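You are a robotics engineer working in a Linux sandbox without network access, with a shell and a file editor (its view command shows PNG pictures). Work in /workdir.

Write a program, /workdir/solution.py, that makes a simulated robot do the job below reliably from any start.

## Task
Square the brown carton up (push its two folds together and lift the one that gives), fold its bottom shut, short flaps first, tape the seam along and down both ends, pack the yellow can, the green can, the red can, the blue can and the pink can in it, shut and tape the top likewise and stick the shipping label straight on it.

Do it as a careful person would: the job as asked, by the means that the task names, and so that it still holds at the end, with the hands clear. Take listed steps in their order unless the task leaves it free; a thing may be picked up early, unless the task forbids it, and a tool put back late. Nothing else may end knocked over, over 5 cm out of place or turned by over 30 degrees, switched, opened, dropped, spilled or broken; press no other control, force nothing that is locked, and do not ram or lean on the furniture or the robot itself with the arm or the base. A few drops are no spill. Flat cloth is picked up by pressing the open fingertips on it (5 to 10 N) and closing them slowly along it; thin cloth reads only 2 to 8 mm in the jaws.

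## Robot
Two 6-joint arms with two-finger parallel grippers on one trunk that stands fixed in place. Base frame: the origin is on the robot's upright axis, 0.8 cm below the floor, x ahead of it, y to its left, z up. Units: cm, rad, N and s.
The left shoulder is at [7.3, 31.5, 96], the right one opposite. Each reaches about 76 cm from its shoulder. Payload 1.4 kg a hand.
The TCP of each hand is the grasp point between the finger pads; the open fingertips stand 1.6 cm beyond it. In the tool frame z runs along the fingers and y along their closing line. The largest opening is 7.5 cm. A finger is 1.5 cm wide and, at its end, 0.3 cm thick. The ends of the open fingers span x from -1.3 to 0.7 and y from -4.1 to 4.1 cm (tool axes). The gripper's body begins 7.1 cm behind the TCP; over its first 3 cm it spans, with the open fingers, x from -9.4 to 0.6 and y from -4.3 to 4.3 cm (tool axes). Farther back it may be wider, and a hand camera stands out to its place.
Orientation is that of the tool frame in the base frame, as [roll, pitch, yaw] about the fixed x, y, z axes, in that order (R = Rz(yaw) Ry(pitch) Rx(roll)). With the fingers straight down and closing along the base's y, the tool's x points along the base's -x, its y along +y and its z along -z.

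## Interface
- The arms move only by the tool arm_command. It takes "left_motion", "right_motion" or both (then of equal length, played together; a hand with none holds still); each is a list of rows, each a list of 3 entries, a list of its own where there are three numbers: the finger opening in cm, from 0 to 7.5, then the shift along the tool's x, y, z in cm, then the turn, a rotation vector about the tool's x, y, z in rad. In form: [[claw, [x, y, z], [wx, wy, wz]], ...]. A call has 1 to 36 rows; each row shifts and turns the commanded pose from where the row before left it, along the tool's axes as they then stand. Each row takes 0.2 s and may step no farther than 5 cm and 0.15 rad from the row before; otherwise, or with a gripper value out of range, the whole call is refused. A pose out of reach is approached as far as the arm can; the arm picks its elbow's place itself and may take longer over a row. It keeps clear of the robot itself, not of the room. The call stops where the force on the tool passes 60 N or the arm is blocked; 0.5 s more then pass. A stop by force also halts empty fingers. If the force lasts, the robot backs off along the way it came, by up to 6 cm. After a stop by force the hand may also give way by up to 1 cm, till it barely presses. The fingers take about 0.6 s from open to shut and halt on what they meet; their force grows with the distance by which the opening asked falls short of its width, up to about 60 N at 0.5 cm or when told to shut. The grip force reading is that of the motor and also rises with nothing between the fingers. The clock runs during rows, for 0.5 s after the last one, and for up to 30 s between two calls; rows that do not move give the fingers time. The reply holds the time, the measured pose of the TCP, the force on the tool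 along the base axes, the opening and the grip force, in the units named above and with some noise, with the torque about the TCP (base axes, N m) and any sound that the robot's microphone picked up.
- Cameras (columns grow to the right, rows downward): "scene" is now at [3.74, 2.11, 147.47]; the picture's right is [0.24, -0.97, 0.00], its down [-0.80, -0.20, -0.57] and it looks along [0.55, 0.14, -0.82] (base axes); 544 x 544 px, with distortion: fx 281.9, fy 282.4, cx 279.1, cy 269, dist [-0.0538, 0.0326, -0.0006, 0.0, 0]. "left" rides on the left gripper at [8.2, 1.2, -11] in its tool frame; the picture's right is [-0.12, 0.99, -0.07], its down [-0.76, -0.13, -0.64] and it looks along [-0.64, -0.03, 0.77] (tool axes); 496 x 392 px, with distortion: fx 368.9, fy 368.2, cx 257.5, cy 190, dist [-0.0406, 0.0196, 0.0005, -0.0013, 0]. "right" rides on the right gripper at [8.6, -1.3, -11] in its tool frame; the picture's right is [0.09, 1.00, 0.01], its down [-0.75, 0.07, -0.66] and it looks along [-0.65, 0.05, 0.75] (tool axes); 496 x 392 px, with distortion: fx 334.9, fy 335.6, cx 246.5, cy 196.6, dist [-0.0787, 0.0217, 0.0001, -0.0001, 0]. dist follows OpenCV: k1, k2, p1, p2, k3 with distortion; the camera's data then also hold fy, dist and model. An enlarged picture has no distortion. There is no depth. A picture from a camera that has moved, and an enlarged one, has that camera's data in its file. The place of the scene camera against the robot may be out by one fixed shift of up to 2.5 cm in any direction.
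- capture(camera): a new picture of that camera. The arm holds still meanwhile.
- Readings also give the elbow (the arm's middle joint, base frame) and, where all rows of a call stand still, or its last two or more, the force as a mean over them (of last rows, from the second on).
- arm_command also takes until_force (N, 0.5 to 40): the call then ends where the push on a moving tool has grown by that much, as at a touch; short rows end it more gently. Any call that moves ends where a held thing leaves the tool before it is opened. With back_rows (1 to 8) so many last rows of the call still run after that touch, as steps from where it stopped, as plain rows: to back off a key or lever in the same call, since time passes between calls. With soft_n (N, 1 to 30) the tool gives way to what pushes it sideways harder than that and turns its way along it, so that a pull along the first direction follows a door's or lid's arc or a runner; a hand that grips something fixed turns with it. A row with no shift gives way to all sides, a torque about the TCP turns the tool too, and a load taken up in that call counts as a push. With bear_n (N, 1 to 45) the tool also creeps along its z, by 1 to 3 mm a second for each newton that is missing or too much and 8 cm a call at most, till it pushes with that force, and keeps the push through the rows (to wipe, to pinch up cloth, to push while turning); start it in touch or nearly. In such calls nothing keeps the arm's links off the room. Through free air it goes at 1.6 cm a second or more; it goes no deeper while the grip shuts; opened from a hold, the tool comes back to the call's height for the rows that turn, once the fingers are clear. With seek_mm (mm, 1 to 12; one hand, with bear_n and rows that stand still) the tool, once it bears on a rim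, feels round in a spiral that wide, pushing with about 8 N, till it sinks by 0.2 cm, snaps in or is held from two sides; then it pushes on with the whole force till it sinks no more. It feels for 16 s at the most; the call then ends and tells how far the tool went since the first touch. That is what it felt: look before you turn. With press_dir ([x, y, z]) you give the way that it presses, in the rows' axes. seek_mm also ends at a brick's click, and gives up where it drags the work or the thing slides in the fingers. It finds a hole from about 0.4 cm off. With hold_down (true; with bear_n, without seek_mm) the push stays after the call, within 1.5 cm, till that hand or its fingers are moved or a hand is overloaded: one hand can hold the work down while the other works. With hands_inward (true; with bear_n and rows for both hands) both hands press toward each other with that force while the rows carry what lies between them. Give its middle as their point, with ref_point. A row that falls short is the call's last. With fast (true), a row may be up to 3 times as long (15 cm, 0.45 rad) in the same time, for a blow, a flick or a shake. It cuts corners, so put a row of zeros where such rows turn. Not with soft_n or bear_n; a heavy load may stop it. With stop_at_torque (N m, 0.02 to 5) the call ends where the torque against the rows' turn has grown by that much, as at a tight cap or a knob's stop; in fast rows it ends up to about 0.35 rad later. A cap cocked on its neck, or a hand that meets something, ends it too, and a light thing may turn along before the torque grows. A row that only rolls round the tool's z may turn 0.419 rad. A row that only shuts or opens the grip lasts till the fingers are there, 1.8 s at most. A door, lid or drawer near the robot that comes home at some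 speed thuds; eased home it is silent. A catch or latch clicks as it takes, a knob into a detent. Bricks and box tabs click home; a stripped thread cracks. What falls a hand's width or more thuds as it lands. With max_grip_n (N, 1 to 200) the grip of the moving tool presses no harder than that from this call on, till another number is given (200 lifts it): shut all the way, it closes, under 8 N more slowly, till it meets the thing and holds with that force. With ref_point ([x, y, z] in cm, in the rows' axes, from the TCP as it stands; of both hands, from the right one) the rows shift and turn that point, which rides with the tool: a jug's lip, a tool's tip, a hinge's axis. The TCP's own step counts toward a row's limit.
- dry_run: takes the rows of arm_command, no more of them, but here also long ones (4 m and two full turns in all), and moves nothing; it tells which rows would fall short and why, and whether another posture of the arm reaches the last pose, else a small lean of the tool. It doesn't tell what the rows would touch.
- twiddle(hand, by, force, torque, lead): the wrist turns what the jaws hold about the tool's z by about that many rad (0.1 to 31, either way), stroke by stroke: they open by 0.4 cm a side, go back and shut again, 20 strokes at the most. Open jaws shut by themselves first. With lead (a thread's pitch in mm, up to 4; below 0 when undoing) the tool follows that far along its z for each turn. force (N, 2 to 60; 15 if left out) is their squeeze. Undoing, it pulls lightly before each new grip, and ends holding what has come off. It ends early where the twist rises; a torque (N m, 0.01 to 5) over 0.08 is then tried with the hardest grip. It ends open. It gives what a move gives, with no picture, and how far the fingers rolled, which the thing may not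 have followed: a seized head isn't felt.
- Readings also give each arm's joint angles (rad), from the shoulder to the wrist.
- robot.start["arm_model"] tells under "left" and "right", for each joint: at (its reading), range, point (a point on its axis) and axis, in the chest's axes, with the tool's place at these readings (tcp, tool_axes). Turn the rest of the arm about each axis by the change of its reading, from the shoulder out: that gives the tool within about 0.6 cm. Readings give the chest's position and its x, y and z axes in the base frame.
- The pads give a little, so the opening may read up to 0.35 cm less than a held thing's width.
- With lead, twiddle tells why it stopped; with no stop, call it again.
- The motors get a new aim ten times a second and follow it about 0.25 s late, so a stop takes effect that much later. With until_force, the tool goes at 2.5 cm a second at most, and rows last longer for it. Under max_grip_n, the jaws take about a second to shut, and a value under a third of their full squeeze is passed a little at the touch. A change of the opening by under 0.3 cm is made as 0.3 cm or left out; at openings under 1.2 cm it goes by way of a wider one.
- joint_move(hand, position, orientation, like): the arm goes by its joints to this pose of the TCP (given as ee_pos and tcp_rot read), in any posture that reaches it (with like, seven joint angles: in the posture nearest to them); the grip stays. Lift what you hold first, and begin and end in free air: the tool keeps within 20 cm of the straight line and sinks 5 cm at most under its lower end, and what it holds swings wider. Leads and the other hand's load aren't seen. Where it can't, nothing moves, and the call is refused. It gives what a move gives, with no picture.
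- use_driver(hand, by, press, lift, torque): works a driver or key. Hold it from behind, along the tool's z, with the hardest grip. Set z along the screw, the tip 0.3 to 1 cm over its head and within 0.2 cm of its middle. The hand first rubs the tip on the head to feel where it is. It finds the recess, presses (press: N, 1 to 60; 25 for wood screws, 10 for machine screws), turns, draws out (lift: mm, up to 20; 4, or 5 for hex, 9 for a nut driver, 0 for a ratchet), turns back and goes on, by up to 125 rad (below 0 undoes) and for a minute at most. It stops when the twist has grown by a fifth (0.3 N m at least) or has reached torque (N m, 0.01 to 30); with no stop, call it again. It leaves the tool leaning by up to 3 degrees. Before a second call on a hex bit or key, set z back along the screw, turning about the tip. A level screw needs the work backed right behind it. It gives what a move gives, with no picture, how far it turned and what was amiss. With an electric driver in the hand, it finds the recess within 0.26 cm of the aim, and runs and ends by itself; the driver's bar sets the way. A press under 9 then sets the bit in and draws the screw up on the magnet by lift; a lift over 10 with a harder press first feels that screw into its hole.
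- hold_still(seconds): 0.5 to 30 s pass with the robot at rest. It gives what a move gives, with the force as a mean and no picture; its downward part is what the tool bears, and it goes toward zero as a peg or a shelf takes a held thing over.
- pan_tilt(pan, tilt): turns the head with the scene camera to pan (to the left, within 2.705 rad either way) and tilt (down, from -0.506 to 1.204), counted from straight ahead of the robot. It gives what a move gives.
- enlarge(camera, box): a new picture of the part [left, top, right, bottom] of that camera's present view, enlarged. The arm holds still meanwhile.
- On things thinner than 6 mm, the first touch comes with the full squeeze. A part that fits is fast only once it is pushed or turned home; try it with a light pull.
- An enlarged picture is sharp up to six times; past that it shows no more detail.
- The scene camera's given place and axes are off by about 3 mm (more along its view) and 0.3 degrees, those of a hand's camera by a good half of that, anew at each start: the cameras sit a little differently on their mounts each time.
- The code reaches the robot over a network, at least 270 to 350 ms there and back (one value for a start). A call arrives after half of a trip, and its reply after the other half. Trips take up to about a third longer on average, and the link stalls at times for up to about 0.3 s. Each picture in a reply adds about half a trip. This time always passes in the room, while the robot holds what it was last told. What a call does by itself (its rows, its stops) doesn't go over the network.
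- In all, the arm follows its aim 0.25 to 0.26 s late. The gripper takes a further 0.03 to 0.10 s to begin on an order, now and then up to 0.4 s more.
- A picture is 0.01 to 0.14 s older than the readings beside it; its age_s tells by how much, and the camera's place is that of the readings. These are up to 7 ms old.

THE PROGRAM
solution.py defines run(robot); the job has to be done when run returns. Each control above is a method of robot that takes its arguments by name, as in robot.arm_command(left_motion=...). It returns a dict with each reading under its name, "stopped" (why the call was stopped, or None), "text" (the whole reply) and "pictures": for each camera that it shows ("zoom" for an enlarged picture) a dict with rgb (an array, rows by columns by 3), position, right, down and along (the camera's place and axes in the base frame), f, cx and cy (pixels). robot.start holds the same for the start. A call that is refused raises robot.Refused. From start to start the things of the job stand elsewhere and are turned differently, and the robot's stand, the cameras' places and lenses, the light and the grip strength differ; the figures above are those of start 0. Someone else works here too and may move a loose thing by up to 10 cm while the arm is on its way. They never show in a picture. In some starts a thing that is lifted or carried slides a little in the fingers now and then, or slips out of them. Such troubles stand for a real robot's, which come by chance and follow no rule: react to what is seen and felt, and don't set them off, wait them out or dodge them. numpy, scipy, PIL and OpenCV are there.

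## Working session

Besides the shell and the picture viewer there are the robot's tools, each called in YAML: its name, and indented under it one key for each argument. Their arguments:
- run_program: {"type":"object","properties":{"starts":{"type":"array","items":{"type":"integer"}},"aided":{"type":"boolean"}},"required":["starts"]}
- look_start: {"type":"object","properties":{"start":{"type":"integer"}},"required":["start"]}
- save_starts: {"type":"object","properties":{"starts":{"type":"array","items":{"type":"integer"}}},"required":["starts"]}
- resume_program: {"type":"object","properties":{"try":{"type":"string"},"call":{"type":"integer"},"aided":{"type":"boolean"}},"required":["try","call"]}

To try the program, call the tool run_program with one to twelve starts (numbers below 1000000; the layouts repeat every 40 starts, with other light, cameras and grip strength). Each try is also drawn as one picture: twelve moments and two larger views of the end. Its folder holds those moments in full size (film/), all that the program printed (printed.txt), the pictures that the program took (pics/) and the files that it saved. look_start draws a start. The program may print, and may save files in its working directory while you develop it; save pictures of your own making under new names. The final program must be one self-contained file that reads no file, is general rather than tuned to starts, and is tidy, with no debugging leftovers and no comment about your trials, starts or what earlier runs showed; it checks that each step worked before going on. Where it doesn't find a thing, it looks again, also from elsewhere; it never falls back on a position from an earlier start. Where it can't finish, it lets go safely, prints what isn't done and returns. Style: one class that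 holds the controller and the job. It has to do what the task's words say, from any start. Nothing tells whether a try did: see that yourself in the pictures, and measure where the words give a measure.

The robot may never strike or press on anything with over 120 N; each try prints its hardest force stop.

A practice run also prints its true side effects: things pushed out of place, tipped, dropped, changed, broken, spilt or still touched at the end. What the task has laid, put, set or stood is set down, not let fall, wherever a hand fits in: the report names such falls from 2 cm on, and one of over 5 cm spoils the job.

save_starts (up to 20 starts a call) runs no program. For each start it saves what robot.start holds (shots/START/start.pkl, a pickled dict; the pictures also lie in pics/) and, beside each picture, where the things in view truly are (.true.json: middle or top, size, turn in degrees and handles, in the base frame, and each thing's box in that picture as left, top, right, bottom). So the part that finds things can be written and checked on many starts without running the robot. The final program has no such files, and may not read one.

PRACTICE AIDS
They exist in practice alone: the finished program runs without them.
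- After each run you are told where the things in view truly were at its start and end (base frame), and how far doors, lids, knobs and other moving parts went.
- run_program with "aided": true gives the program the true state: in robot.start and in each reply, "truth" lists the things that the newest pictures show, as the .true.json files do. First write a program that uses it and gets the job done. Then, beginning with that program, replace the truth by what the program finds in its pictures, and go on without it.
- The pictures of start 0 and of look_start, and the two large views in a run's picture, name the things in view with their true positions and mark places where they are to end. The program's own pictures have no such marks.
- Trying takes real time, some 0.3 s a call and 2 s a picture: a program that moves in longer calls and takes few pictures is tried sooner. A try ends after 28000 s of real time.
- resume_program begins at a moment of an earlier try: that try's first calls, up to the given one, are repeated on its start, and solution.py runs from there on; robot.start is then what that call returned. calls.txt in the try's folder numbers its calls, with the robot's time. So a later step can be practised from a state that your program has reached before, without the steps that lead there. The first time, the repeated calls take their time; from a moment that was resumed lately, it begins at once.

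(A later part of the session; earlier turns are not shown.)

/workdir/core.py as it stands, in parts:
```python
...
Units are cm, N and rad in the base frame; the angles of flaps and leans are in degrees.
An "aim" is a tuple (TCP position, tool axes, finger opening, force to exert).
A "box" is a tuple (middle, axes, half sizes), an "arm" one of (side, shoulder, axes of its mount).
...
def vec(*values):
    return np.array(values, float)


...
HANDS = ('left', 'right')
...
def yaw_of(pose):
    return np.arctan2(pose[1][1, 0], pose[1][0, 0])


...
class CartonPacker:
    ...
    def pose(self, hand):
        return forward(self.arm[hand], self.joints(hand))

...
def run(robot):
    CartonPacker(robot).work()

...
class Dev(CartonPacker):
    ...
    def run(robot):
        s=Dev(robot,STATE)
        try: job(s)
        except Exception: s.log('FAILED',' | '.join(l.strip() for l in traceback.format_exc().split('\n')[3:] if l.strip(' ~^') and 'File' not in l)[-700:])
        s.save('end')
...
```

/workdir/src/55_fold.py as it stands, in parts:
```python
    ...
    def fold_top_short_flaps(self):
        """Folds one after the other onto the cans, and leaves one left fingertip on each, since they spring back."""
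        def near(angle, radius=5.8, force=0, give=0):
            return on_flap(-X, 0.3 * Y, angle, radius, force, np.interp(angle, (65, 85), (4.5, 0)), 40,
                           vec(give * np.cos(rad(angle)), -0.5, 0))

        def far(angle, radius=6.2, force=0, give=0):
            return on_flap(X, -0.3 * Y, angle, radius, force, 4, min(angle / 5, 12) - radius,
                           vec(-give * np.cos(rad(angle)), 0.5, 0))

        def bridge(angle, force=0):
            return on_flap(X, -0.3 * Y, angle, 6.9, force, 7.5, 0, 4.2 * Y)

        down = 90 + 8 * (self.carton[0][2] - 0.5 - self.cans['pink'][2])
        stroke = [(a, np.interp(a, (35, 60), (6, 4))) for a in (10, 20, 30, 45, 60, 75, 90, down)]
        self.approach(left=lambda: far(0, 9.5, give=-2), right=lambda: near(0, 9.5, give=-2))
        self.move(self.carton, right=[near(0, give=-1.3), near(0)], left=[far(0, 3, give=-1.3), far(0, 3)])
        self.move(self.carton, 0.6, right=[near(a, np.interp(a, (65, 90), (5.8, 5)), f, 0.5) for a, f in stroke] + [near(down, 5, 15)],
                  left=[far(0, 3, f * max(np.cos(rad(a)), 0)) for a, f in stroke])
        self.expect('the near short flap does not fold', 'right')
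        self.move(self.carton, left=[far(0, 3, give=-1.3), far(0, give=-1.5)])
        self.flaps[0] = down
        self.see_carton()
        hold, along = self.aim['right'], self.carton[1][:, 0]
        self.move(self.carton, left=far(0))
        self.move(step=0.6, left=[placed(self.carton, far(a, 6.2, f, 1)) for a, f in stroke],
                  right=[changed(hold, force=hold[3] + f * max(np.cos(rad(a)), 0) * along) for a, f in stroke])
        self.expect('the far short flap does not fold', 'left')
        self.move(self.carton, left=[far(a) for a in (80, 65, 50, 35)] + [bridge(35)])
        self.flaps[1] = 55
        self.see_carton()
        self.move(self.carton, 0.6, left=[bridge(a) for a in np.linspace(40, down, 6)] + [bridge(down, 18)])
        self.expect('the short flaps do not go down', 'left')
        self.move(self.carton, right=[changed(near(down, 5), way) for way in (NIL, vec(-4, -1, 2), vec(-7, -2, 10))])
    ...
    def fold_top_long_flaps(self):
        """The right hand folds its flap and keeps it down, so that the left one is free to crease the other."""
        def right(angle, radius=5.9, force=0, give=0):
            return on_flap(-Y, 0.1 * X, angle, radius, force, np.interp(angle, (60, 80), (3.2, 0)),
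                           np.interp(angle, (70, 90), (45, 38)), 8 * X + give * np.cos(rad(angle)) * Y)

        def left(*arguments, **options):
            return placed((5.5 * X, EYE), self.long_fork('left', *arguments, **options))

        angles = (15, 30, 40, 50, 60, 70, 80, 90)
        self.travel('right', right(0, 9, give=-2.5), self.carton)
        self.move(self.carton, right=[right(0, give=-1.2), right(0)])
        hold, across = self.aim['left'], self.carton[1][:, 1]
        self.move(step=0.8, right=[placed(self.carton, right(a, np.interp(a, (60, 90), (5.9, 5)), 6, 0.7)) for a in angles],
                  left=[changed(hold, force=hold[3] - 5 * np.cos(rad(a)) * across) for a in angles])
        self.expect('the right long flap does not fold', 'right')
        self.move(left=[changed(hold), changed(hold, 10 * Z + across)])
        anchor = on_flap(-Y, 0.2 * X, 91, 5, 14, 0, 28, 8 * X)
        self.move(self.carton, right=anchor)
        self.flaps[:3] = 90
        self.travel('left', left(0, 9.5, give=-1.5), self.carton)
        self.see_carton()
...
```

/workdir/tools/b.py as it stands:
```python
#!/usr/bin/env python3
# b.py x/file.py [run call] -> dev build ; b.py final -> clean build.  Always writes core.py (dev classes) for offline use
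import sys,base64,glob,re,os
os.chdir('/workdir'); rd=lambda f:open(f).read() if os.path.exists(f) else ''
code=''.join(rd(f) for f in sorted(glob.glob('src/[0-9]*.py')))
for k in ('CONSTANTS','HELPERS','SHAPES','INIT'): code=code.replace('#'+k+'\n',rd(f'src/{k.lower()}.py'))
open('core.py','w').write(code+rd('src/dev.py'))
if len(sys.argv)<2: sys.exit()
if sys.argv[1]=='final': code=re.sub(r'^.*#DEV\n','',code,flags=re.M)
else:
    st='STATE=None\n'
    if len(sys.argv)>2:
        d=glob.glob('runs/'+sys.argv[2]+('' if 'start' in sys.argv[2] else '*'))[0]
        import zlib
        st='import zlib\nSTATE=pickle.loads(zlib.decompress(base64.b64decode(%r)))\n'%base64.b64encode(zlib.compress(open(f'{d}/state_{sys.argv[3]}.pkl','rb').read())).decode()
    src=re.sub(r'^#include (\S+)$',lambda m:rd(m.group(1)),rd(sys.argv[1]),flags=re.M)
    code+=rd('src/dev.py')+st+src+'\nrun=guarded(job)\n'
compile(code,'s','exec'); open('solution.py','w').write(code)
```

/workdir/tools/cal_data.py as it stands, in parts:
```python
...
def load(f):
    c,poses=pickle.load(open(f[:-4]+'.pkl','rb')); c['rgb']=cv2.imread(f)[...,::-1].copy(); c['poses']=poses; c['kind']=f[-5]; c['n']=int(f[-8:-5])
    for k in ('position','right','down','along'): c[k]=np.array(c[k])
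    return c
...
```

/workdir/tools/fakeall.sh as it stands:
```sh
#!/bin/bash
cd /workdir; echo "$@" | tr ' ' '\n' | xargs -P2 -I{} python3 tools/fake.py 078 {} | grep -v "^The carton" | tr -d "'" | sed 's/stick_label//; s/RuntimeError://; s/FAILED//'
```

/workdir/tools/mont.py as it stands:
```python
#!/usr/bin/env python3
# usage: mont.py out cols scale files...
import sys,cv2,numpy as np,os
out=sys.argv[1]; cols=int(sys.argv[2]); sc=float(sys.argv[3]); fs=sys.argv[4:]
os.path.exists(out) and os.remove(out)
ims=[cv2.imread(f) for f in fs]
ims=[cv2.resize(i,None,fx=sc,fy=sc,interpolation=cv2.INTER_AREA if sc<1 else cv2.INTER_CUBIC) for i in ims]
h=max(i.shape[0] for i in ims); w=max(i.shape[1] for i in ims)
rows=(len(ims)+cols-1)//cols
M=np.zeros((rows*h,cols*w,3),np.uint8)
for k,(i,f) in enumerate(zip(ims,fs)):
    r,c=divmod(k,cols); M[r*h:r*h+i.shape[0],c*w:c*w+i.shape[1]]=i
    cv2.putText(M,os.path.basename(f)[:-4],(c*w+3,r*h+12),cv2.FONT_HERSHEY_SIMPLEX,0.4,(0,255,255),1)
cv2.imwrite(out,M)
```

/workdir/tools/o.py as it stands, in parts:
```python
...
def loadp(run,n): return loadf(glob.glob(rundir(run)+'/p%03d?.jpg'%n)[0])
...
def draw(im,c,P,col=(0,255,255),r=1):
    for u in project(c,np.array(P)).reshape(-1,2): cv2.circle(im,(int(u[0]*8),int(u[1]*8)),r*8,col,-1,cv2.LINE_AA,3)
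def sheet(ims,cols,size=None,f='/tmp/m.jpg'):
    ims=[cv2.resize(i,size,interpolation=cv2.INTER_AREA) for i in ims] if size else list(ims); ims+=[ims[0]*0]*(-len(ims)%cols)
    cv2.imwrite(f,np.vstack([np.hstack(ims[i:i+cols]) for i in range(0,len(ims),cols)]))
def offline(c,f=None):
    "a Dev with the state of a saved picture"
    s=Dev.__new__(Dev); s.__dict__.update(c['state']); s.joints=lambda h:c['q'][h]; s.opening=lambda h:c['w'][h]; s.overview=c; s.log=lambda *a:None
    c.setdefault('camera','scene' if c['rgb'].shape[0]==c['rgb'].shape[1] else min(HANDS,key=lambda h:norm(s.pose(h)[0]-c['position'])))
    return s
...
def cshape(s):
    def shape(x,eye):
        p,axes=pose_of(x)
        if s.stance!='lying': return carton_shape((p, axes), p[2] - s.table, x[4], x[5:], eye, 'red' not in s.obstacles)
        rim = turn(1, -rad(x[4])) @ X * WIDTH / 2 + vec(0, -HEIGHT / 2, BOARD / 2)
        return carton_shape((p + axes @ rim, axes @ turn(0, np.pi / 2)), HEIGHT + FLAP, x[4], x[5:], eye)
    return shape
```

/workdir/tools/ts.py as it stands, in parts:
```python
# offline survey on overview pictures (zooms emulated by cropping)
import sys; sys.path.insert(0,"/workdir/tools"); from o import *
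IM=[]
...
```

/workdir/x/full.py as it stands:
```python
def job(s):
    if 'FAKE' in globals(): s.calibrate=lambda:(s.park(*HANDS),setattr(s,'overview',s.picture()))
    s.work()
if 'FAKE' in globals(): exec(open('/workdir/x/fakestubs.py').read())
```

```bash
cd /workdir && rm -f /tmp/m.jpg; python3 tools/mont.py /tmp/m.jpg 3 1 runs/086_start85/p40{0,4,8}z.jpg; cat tools/lg.sh; cat tools/sum.sh; cat src/60_tape.py src/70_label.py
```

```text
#!/bin/bash
# lg.sh run start from [to] : compact log between call numbers
awk -v a=${3:-0} -v b=${4:-9999} '{n=substr($1,2)+0} n>=a&&n<=b' /workdir/runs/$(printf %03d $((10#$1)))_start$2/log.txt | grep -v -e TRUE -e tips | sed -E "s/np.float64\(([-0-9]*\.[0-9]{2})[0-9e-]*\)/\1/g; s/  +/ /g; s/\[ /[/g; s/ \]/]/g; s/\.([] ])/\1/g; s/\('[a-z]', .*//; s/FAILED.*\| (self[^|]*\|)?[^|]*\|/FAILED/; s/CHECKPOINT/CP/" | cut -c1-${W:-170}
#!/bin/bash
# summary of the latest batch (or of runs matching $1)
cd /workdir/runs; p=${1:-$(ls -t | head -1 | cut -c1-3)}
for d in ${p}_*; do echo "$d: $(grep CHECKPOINT $d/log.txt | tail -2 | head -1 | sed 's/CHECKPOINT //') || $(grep -h 'FAILED\|STOP\|heard: [^rs]' $d/log.txt | sed 's/FAILED.*|//; s/RuntimeError: //' | cut -c1-${W:-130} | head -${N:-3} | tr '\n' ';')"; done; date

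    # ------------------------------------------------------------------ taping

    @staticmethod
    def gun_grasp(way):
        """The aim (gun frame) at the handle: 1 is the grasp for taping, -1 has the hand the other way round."""
        return GUN_GRIP + (way - 1) * 0.7 * X, frame(vec(0.4 - 0.11 * way, 0, -1), way * X), 5.5, NIL

    def take_gun(self):
        """Takes it for taping; if it points the wrong way for that, it is laid aside first."""
        def cost(pose):
            balls = pose[0] + GUN_BALLS[:, :3] @ pose[1].T, GUN_BALLS[:, 3]
            room = min(*self.gaps(balls, 'table', *GUN_PARTS).values(), *[self.inside_table(p) - 2 for p in balls[0]])
            return (norm(pose[0] - self.gun[0]) + pose[0][1] + 30 * max(3 - room, 0)
                    + 300 * max(0.25 - self.margin('right', placed(pose, self.gun_grasp(1))), 0))

        if self.margin('right', placed(self.gun, self.gun_grasp(1))) < -0.15:
            self.grip_gun(-1)
            self.gun_home = self.gun_home or self.gun
            self.put_gun_down(min(((vec(x, y, self.gun[0][2]), turn(2, rad(yaw))) for x in range(28, 50, 3)
                                   for y in range(-46, -29, 3) for yaw in (-80, -95)), key=cost))
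        self.grip_gun(1)

    def grip_gun(self, way):
        grasp = self.gun_grasp(way)
        for _ in range(4):
            before = self.gun
            self.travel('right', changed(grasp, 9 * Z), self.gun)
            self.see_gun('right')
            if apart(self.gun, before) < 2 and self.aim['right'][2] == grasp[2]:
                self.move(self.gun, 2, right=[changed(grasp, 5 * Z), grasp])
                self.grip(0, 'right')
                if 1.5 < self.opening('right') < 3:
                    self.hold_gun_at(*grasp[:2])
                    for part in GUN_PARTS:
                        del self.obstacles[part]
                    self.nudge('right', 12 * Z)
                    return
                self.grip(5.5, 'right')
                self.nudge('right', 9 * Z)
        raise RuntimeError('the tape gun could not be gripped')

    def hold_gun_at(self, p, axes):
        """Notes the tool's pose in the gun's frame."""
        self.held['right'] = {'name': 'tape gun', 'grasp': (p, axes, 0, NIL), 'tip': (GUN_ROLLER - p) @ axes, 'weight': 4.5,
                              'middle': (vec(2, -0.5, 0) - p) @ axes,
                              'balls': np.c_[(GUN_BALLS[:, :3] - p) @ axes, GUN_BALLS[:, 3]]}

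    def put_gun_down(self, pose):
        grasp, self.gun = self.held['right']['grasp'], pose
        self.travel('right', changed(grasp, 11 * Z), pose)
        self.move(pose, right=changed(grasp, 1.5 * Z))
        self.move(pose, 0.5, right=changed(grasp, 0.3 * Z))
        self.held['right'] = None
        self.move(pose, right=grasp, dwell=2)
        self.grip(5, 'right')
        self.nudge('right', 9 * Z)
        self.see_gun('right')

    def roller_at(self, x, z, lean, along=0, up=0):
        """The aim (carton frame) with the roller over the seam and the handle leaning toward the robot."""
        axes = turn(1, -rad(lean)) @ np.c_[-Z, X, -Y]
        aim = placed((vec(x, 0, z) - axes @ GUN_ROLLER, axes), self.held['right']['grasp'])
        return changed(aim, force=vec(along, 0, up))

    def roll(self, *waypoints, step=0.5, dwell=0):
        """Moves the gun while the left hand leans against its push; gives the roller's x and z, and the replies."""
        hold, along = self.aim['left'], self.carton[1][:, 0]
        aims = [placed(self.carton, self.roller_at(*waypoint)) for waypoint in waypoints]
        text = self.move(step=step, dwell=dwell, right=aims,
                         left=[changed(hold, force=hold[3] * Z - along * (aim[3] @ along)) for aim in aims])
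        x, y, z = (self.tip('right') - self.carton[0]) @ self.carton[1]
        self.log('roll', vec(*waypoints[-1]), 'at', vec(x, y, z), 'F', (self.push('right') @ self.carton[1]).round(), 'lean', round(deg(np.arcsin((self.pose('right')[1] @ self.held['right']['grasp'][1].T)[2, 1]))), 'rips', text.count('rip,') + text.count('rip\n') + text.endswith('rip'))  #DEV
        return x, z, text

    @staticmethod
    def across_seam(height, opening, force=0):
        """The left hand's aim with one fingertip on each long flap, at the near end."""
        return touch(vec(-6.5, 0, height + 0.2), frame(0.3 * X - Z, -X), opening, -force * Z)

    def hold_flaps_shut(self):
        self.approach(left=lambda: self.across_seam(8.5, 7.5))
        self.move(self.carton, 1, dwell=3, left=[self.across_seam(*waypoint) for waypoint in (
            (7, 7.5), (3.6, 7.5), (2, 6.3, 4), (1, 5.7, 8), (0, 5.5, 24), (0, 3, 24))])
        self.expect('the long flaps do not go down', 'left')

    def tape_seam(self):
        """With the flaps held shut: up the far end, along the seam and down the near end, feeling for both edges."""
        def beside_seam(height, force=0):
            return touch(vec(-2, 6.3, height + 0.2), self.long_fork('left', 90)[1], 0, -force * Z)

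        self.flaps[:] = 90
        self.see_carton()
        self.travel('right', self.roller_at(14.5, 3, 12), self.carton)
        self.picture('right')  #DEV
        self.move(self.carton, right=[self.roller_at(14, -6, 8), self.roller_at(12.4, -6, 8)])
        wall = self.roll((11.5, -6, 8, -6), dwell=2)[0]
        x = wall = self.roll((wall, -5, 8, -5, 1), (wall, -1.5, 14, -4.5, 1), step=0.4)[0]
        for height in np.arange(-1.1, 4, 0.35):
            x, top, _ = self.roll((wall, height, 14, -4.5 if x > wall - 0.3 else -2.5, 0.7), step=0.2)
            if x < wall - 1:
                break
        top = self.roll((wall - 1.2, top + 0.1, 14))[1]
        self.roll((wall - 1.2, top - 0.1, 14, 0, -5.5))
        top = self.roll((wall - 5.5, top, 3, -1, -6))[1]
        self.move(left=[changed(self.aim['left']), changed(self.aim['left'], self.carton[1] @ vec(-2, 2, 2.5))])
        self.move(self.carton, left=[changed(beside_seam(3), vec(-4, 1, 0)), beside_seam(3), beside_seam(0), beside_seam(0, 20)])
        self.snap('hold2', self.carton[0], 16)  #DEV
        top = self.roll((0, top, 20, -1, -6), (-7, top, 38, -1, -6), (-9.5, top, 43, -1, -4.5), step=0.6)[1]
        for place in np.arange(-10.2, -16, -0.5):
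            x, z, _ = self.roll((place, top, 45, -0.5, np.interp(place, (-11.7, -10.7), (-2.7, -4))), step=0.25)
            if z < top - 0.7:
                break
        x = self.roll((x, top - 1.5, 50, 0, -1), (x, top - 1.7, 54, 4, -1), step=0.4)[0]
        x, z, _ = self.roll((x, top - 6.2, 54, 4.5, -1.5), step=0.4)
        self.cut_tape(x, z)
        self.move(self.carton, left=[beside_seam(0), beside_seam(7)])

    def cut_tape(self, x, z):
        text = self.roll((x, z, 40, 5), (x - 0.5, z - 0.3, 28, 5), dwell=1)[2]
        text += self.roll((x - 3, z, 30), (x - 3.5, 7, 30), step=1.5)[2]
        self.snap('cut', self.carton[0], 16)  #DEV
        if 'snap' not in text:
            raise RuntimeError('the tape was not cut')

    # ------------------------------------------------------------------ the label

    @staticmethod
    def at_label(camera, pitch, opening):
        """The aim (label frame) with one finger over and one under the label's free end."""
        return touch(vec(1.4 - LABEL[0] / 2, 0, -0.15), turn(1, rad(pitch)) @ frame(X, camera * Y), opening)

    def label_grasp(self):
        """The side of the right hand's camera and the pitch of its fingers that suit the feeder's place."""
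        def worth(grasp):
            aims = [placed(self.label, changed(self.at_label(*grasp, 2.5), way)) for way in (NIL, -4 * X, 10 * Z)]
            gap = min(self.gaps(self.balls_at('right', *aims), 'feeder').values())
            return min(self.margin('right', *aims), 0.25) + min(gap, 0.7) / 5 - grasp[1] / 200

        return max(product((-1, 1), (30, 38)), key=worth)

    def take_label(self, camera, pitch):
        aim = self.at_label(camera, pitch, 2.5)
        for _ in range(4):
            before = self.label
            self.travel('right', changed(aim, vec(-4, 0, 0.6)), self.label)
            self.see_label()
            if norm(self.label[0] - before[0]) < 1.5:
                self.move(self.label, 0.7, right=aim)
                self.move(self.label, 0.3, right=changed(aim, 0.8 * Z, 0), dwell=2)
                self.move(self.label, 1, right=changed(aim, vec(-1, 0, 14), 0))
                balls = (vec(-2, 0, -2), vec(1, -2, -5), vec(1, 2, -5)) - aim[0]
                self.held['right'] = {'name': 'label', 'tip': FINGERTIP, 'weight': 0, 'middle': NIL,
                                      'balls': np.c_[balls @ aim[1], [4] * 3]}
                self.picture('right')  #DEV
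                if self.label_at(self.label) is None:
                    return
                self.held['right'] = None
        raise RuntimeError('the label could not be taken')

    def stick_label(self):
        """Lays it on a long flap from its far end on, pins it with the left hand, lets go and presses it all over."""
        def lay(droop, opening=0):
            return touch(5 * X - turn(1, rad(droop)) @ X * 9.5, self.at_label(camera, 22, 0)[1], opening)

        def dab(x, y, height=0, force=0):
            return touch(vec(x, y, height + 0.3), frame(-0.25 * Y - Z, Y), 3, -force * Z)

        camera, pitch = self.label_grasp()
        self.turn_shut_carton(self.on_bench(1, 4, 20))
        self.take_label(camera, pitch)
        self.approach(right=lambda: changed(lay(36), vec(0, -3, 5)))
        place = (self.carton[0] - 3 * self.carton[1][:, 1], self.carton[1])
        self.move(place, 0.7, right=[lay(droop) for droop in (36, 28, 20, 14, 8)])
        self.held['right'] = None
        self.travel('left', dab(3, 0, 6), place)
        self.move(place, 1, left=[dab(3, 0), dab(3, 0, 0, 9)], dwell=1)
        self.move(place, 0.5, right=[changed(lay(8, 1.5), way) for way in (0.7 * Z, vec(-5, 0, 1.5))])
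        self.nudge('right', 5 * Z)
        self.park('right')
        self.move(place, left=[dab(3, 0), dab(3, 0, 1.2)])
        for y, x in product((0, -2.5, 2.5), (3.2, 1.6, 0, -1.6, -3.2)):
            self.move(place, left=[dab(x, y, 1.2), dab(x, y), dab(x, y, 0, 12), dab(x, y, 0, 12), dab(x, y), dab(x, y, 1.2)])
        self.nudge('left', 6 * Z)
        self.park('left')
        label = self.label_at(place)
        if label is None or apart(label, place) > 3.5:
            raise RuntimeError('the label does not lie straight on the carton')
```

View /tmp/m.jpg

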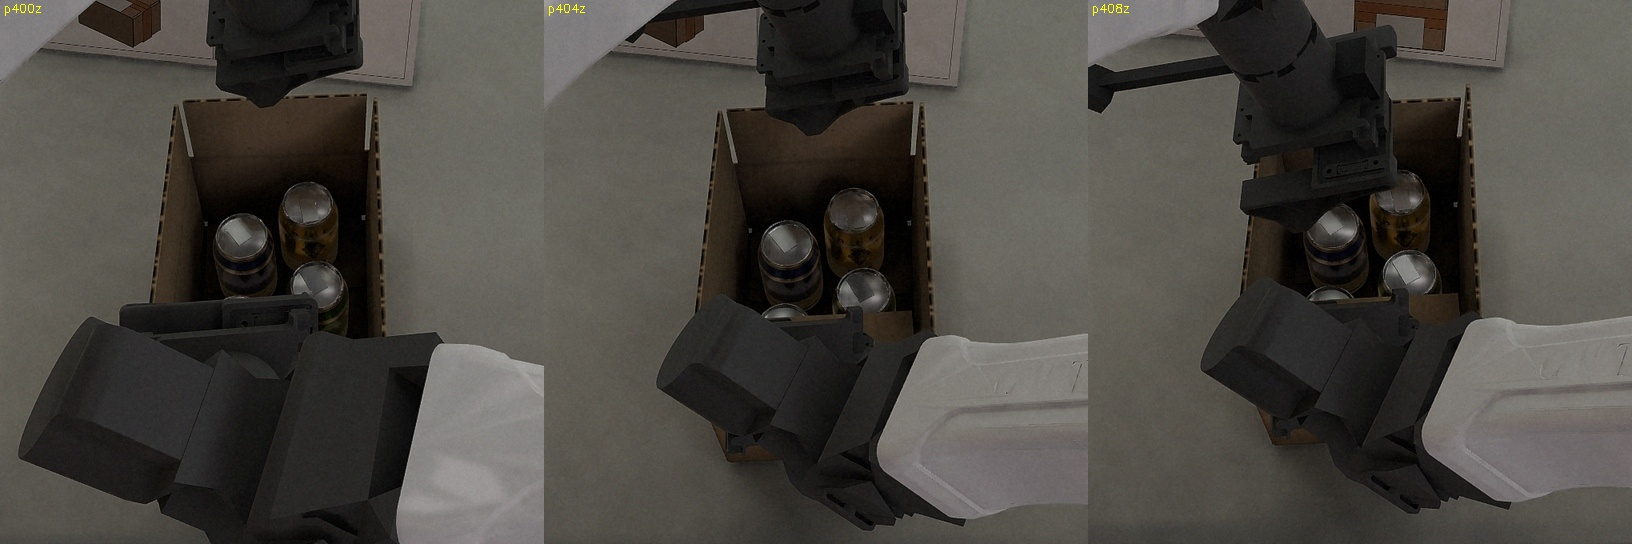

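```bash
cd /workdir && rm -f /tmp/m.jpg; cat > tools/ov.py <<'E'
# ov.py run n n.. : pictures with modelled fingertips and carton edges
import sys; sys.path.insert(0,"/workdir/tools"); from o import *
ims=[]; run=None
for n in sys.argv[1:]:
    if 'start' in n: run=n; continue
    c=loadp(run,int(n)); s=offline(c); im=np.uint8(255*(c['rgb'][...,::-1]/255.)**0.6)
    for h in HANDS:
        p,ax=s.pose(h); draw(im,c,[p+ax@vec(0,k*c['w'][h]/2,z) for k in(-1,1) for z in (1.6,0.6,-0.4,-1.4)],(0,255,255),1)
    if s.table: 
        for pts,_ in cshape(s)(np.r_[s.carton[0],yaw_of(s.carton),s.shear,s.flaps],c['position']): draw(im,c,pts,(0,255,0),1)
    cv2.putText(im,run[-2:]+' '+n,(5,20),0,.6,(0,255,255),1); ims.append(im)
k=int(os.environ.get('S',520)); sheet(ims,min(len(ims),int(os.environ.get('C',3))),(k,k))
E
python3 tools/ov.py 086_start85 400 404 408; grep -h "^\[40[0-8]\]" runs/086_start85/log.txt | cut -c1-200; python3 - <<'E'
import json
for n in (400,404):
  for t in json.load(open(f'/workdir/runs/086_start85/truth_{n}.json')):
    if 'top flap' in t['name'] or t['name']=='brown carton': print(n,t['name'],t['centre'],t['size'],t.get('foot_top_z'))
E
```

```text
[400] see carton [38.7  5.  84.7  0.  91.   0.   0.   0.   1. ] 0.89 T ft-1 lw87 rt1
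[402] expect the near short flap does not fold [ 0.1 -0.3 -0.8]
[404] see carton [37.7  5.1 84.7  1.  91.  89.   0.  -2.   3. ] 0.87 T ft-1 lt1 rt96
[406] expect the far short flap does not fold [-0.7 -0.4 -0.6]
[408] see carton [38.1  5.  84.7  1.  91.  94.  37.  -1.   2. ] 0.82 T ft-1 lt12 rt96
400 brown carton [38.8, -2.5, 78.8] [21.0, 11.1, 0.4] [73.3, 84.4]Traceback (most recent call last):
  File "<stdin>", line 4, in <module>
KeyError: 'size'
```

View /tmp/m.jpg

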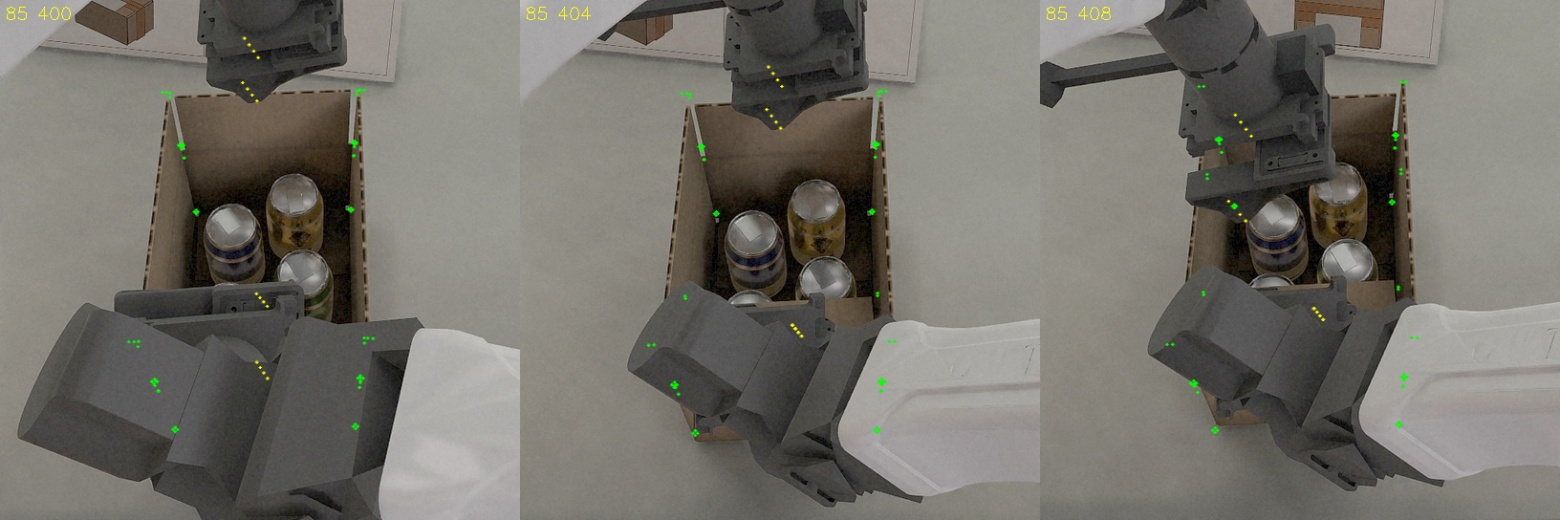

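```bash
cd /workdir && cat > /tmp/e.py <<'E'
import sys; sys.path.insert(0,"/workdir/tools"); from ed import *
sub('55_fold.py',"6.3","LEVER","def far(angle, radius=6.2,","def far(angle, radius=5.3,","far(a, 6.2, f, 1)","far(a, 5.3, f, 0.7)",
"def near(angle, radius=5.8,","def near(angle, radius=5.4,","(5.8, 5))","(5.4, 5))","def right(angle, radius=5.9,","def right(angle, radius=5.5,","(5.9, 5))","(5.5, 5))")
sub('constants.py',"0.37\n","0.37\nLEVER = 5.7  # from a flap's hinge to the finger that folds it\n")
E
python3 /tmp/e.py && python3 tools/b.py x/full.py && tools/fakeall.sh 0 5 | cut -c1-300
```

```text
0 {fold_top_long_flaps:hands: 0.05, slide_shut_carton:hands: 0.18} []   t 765.55
5 {} []   t 717.45
```

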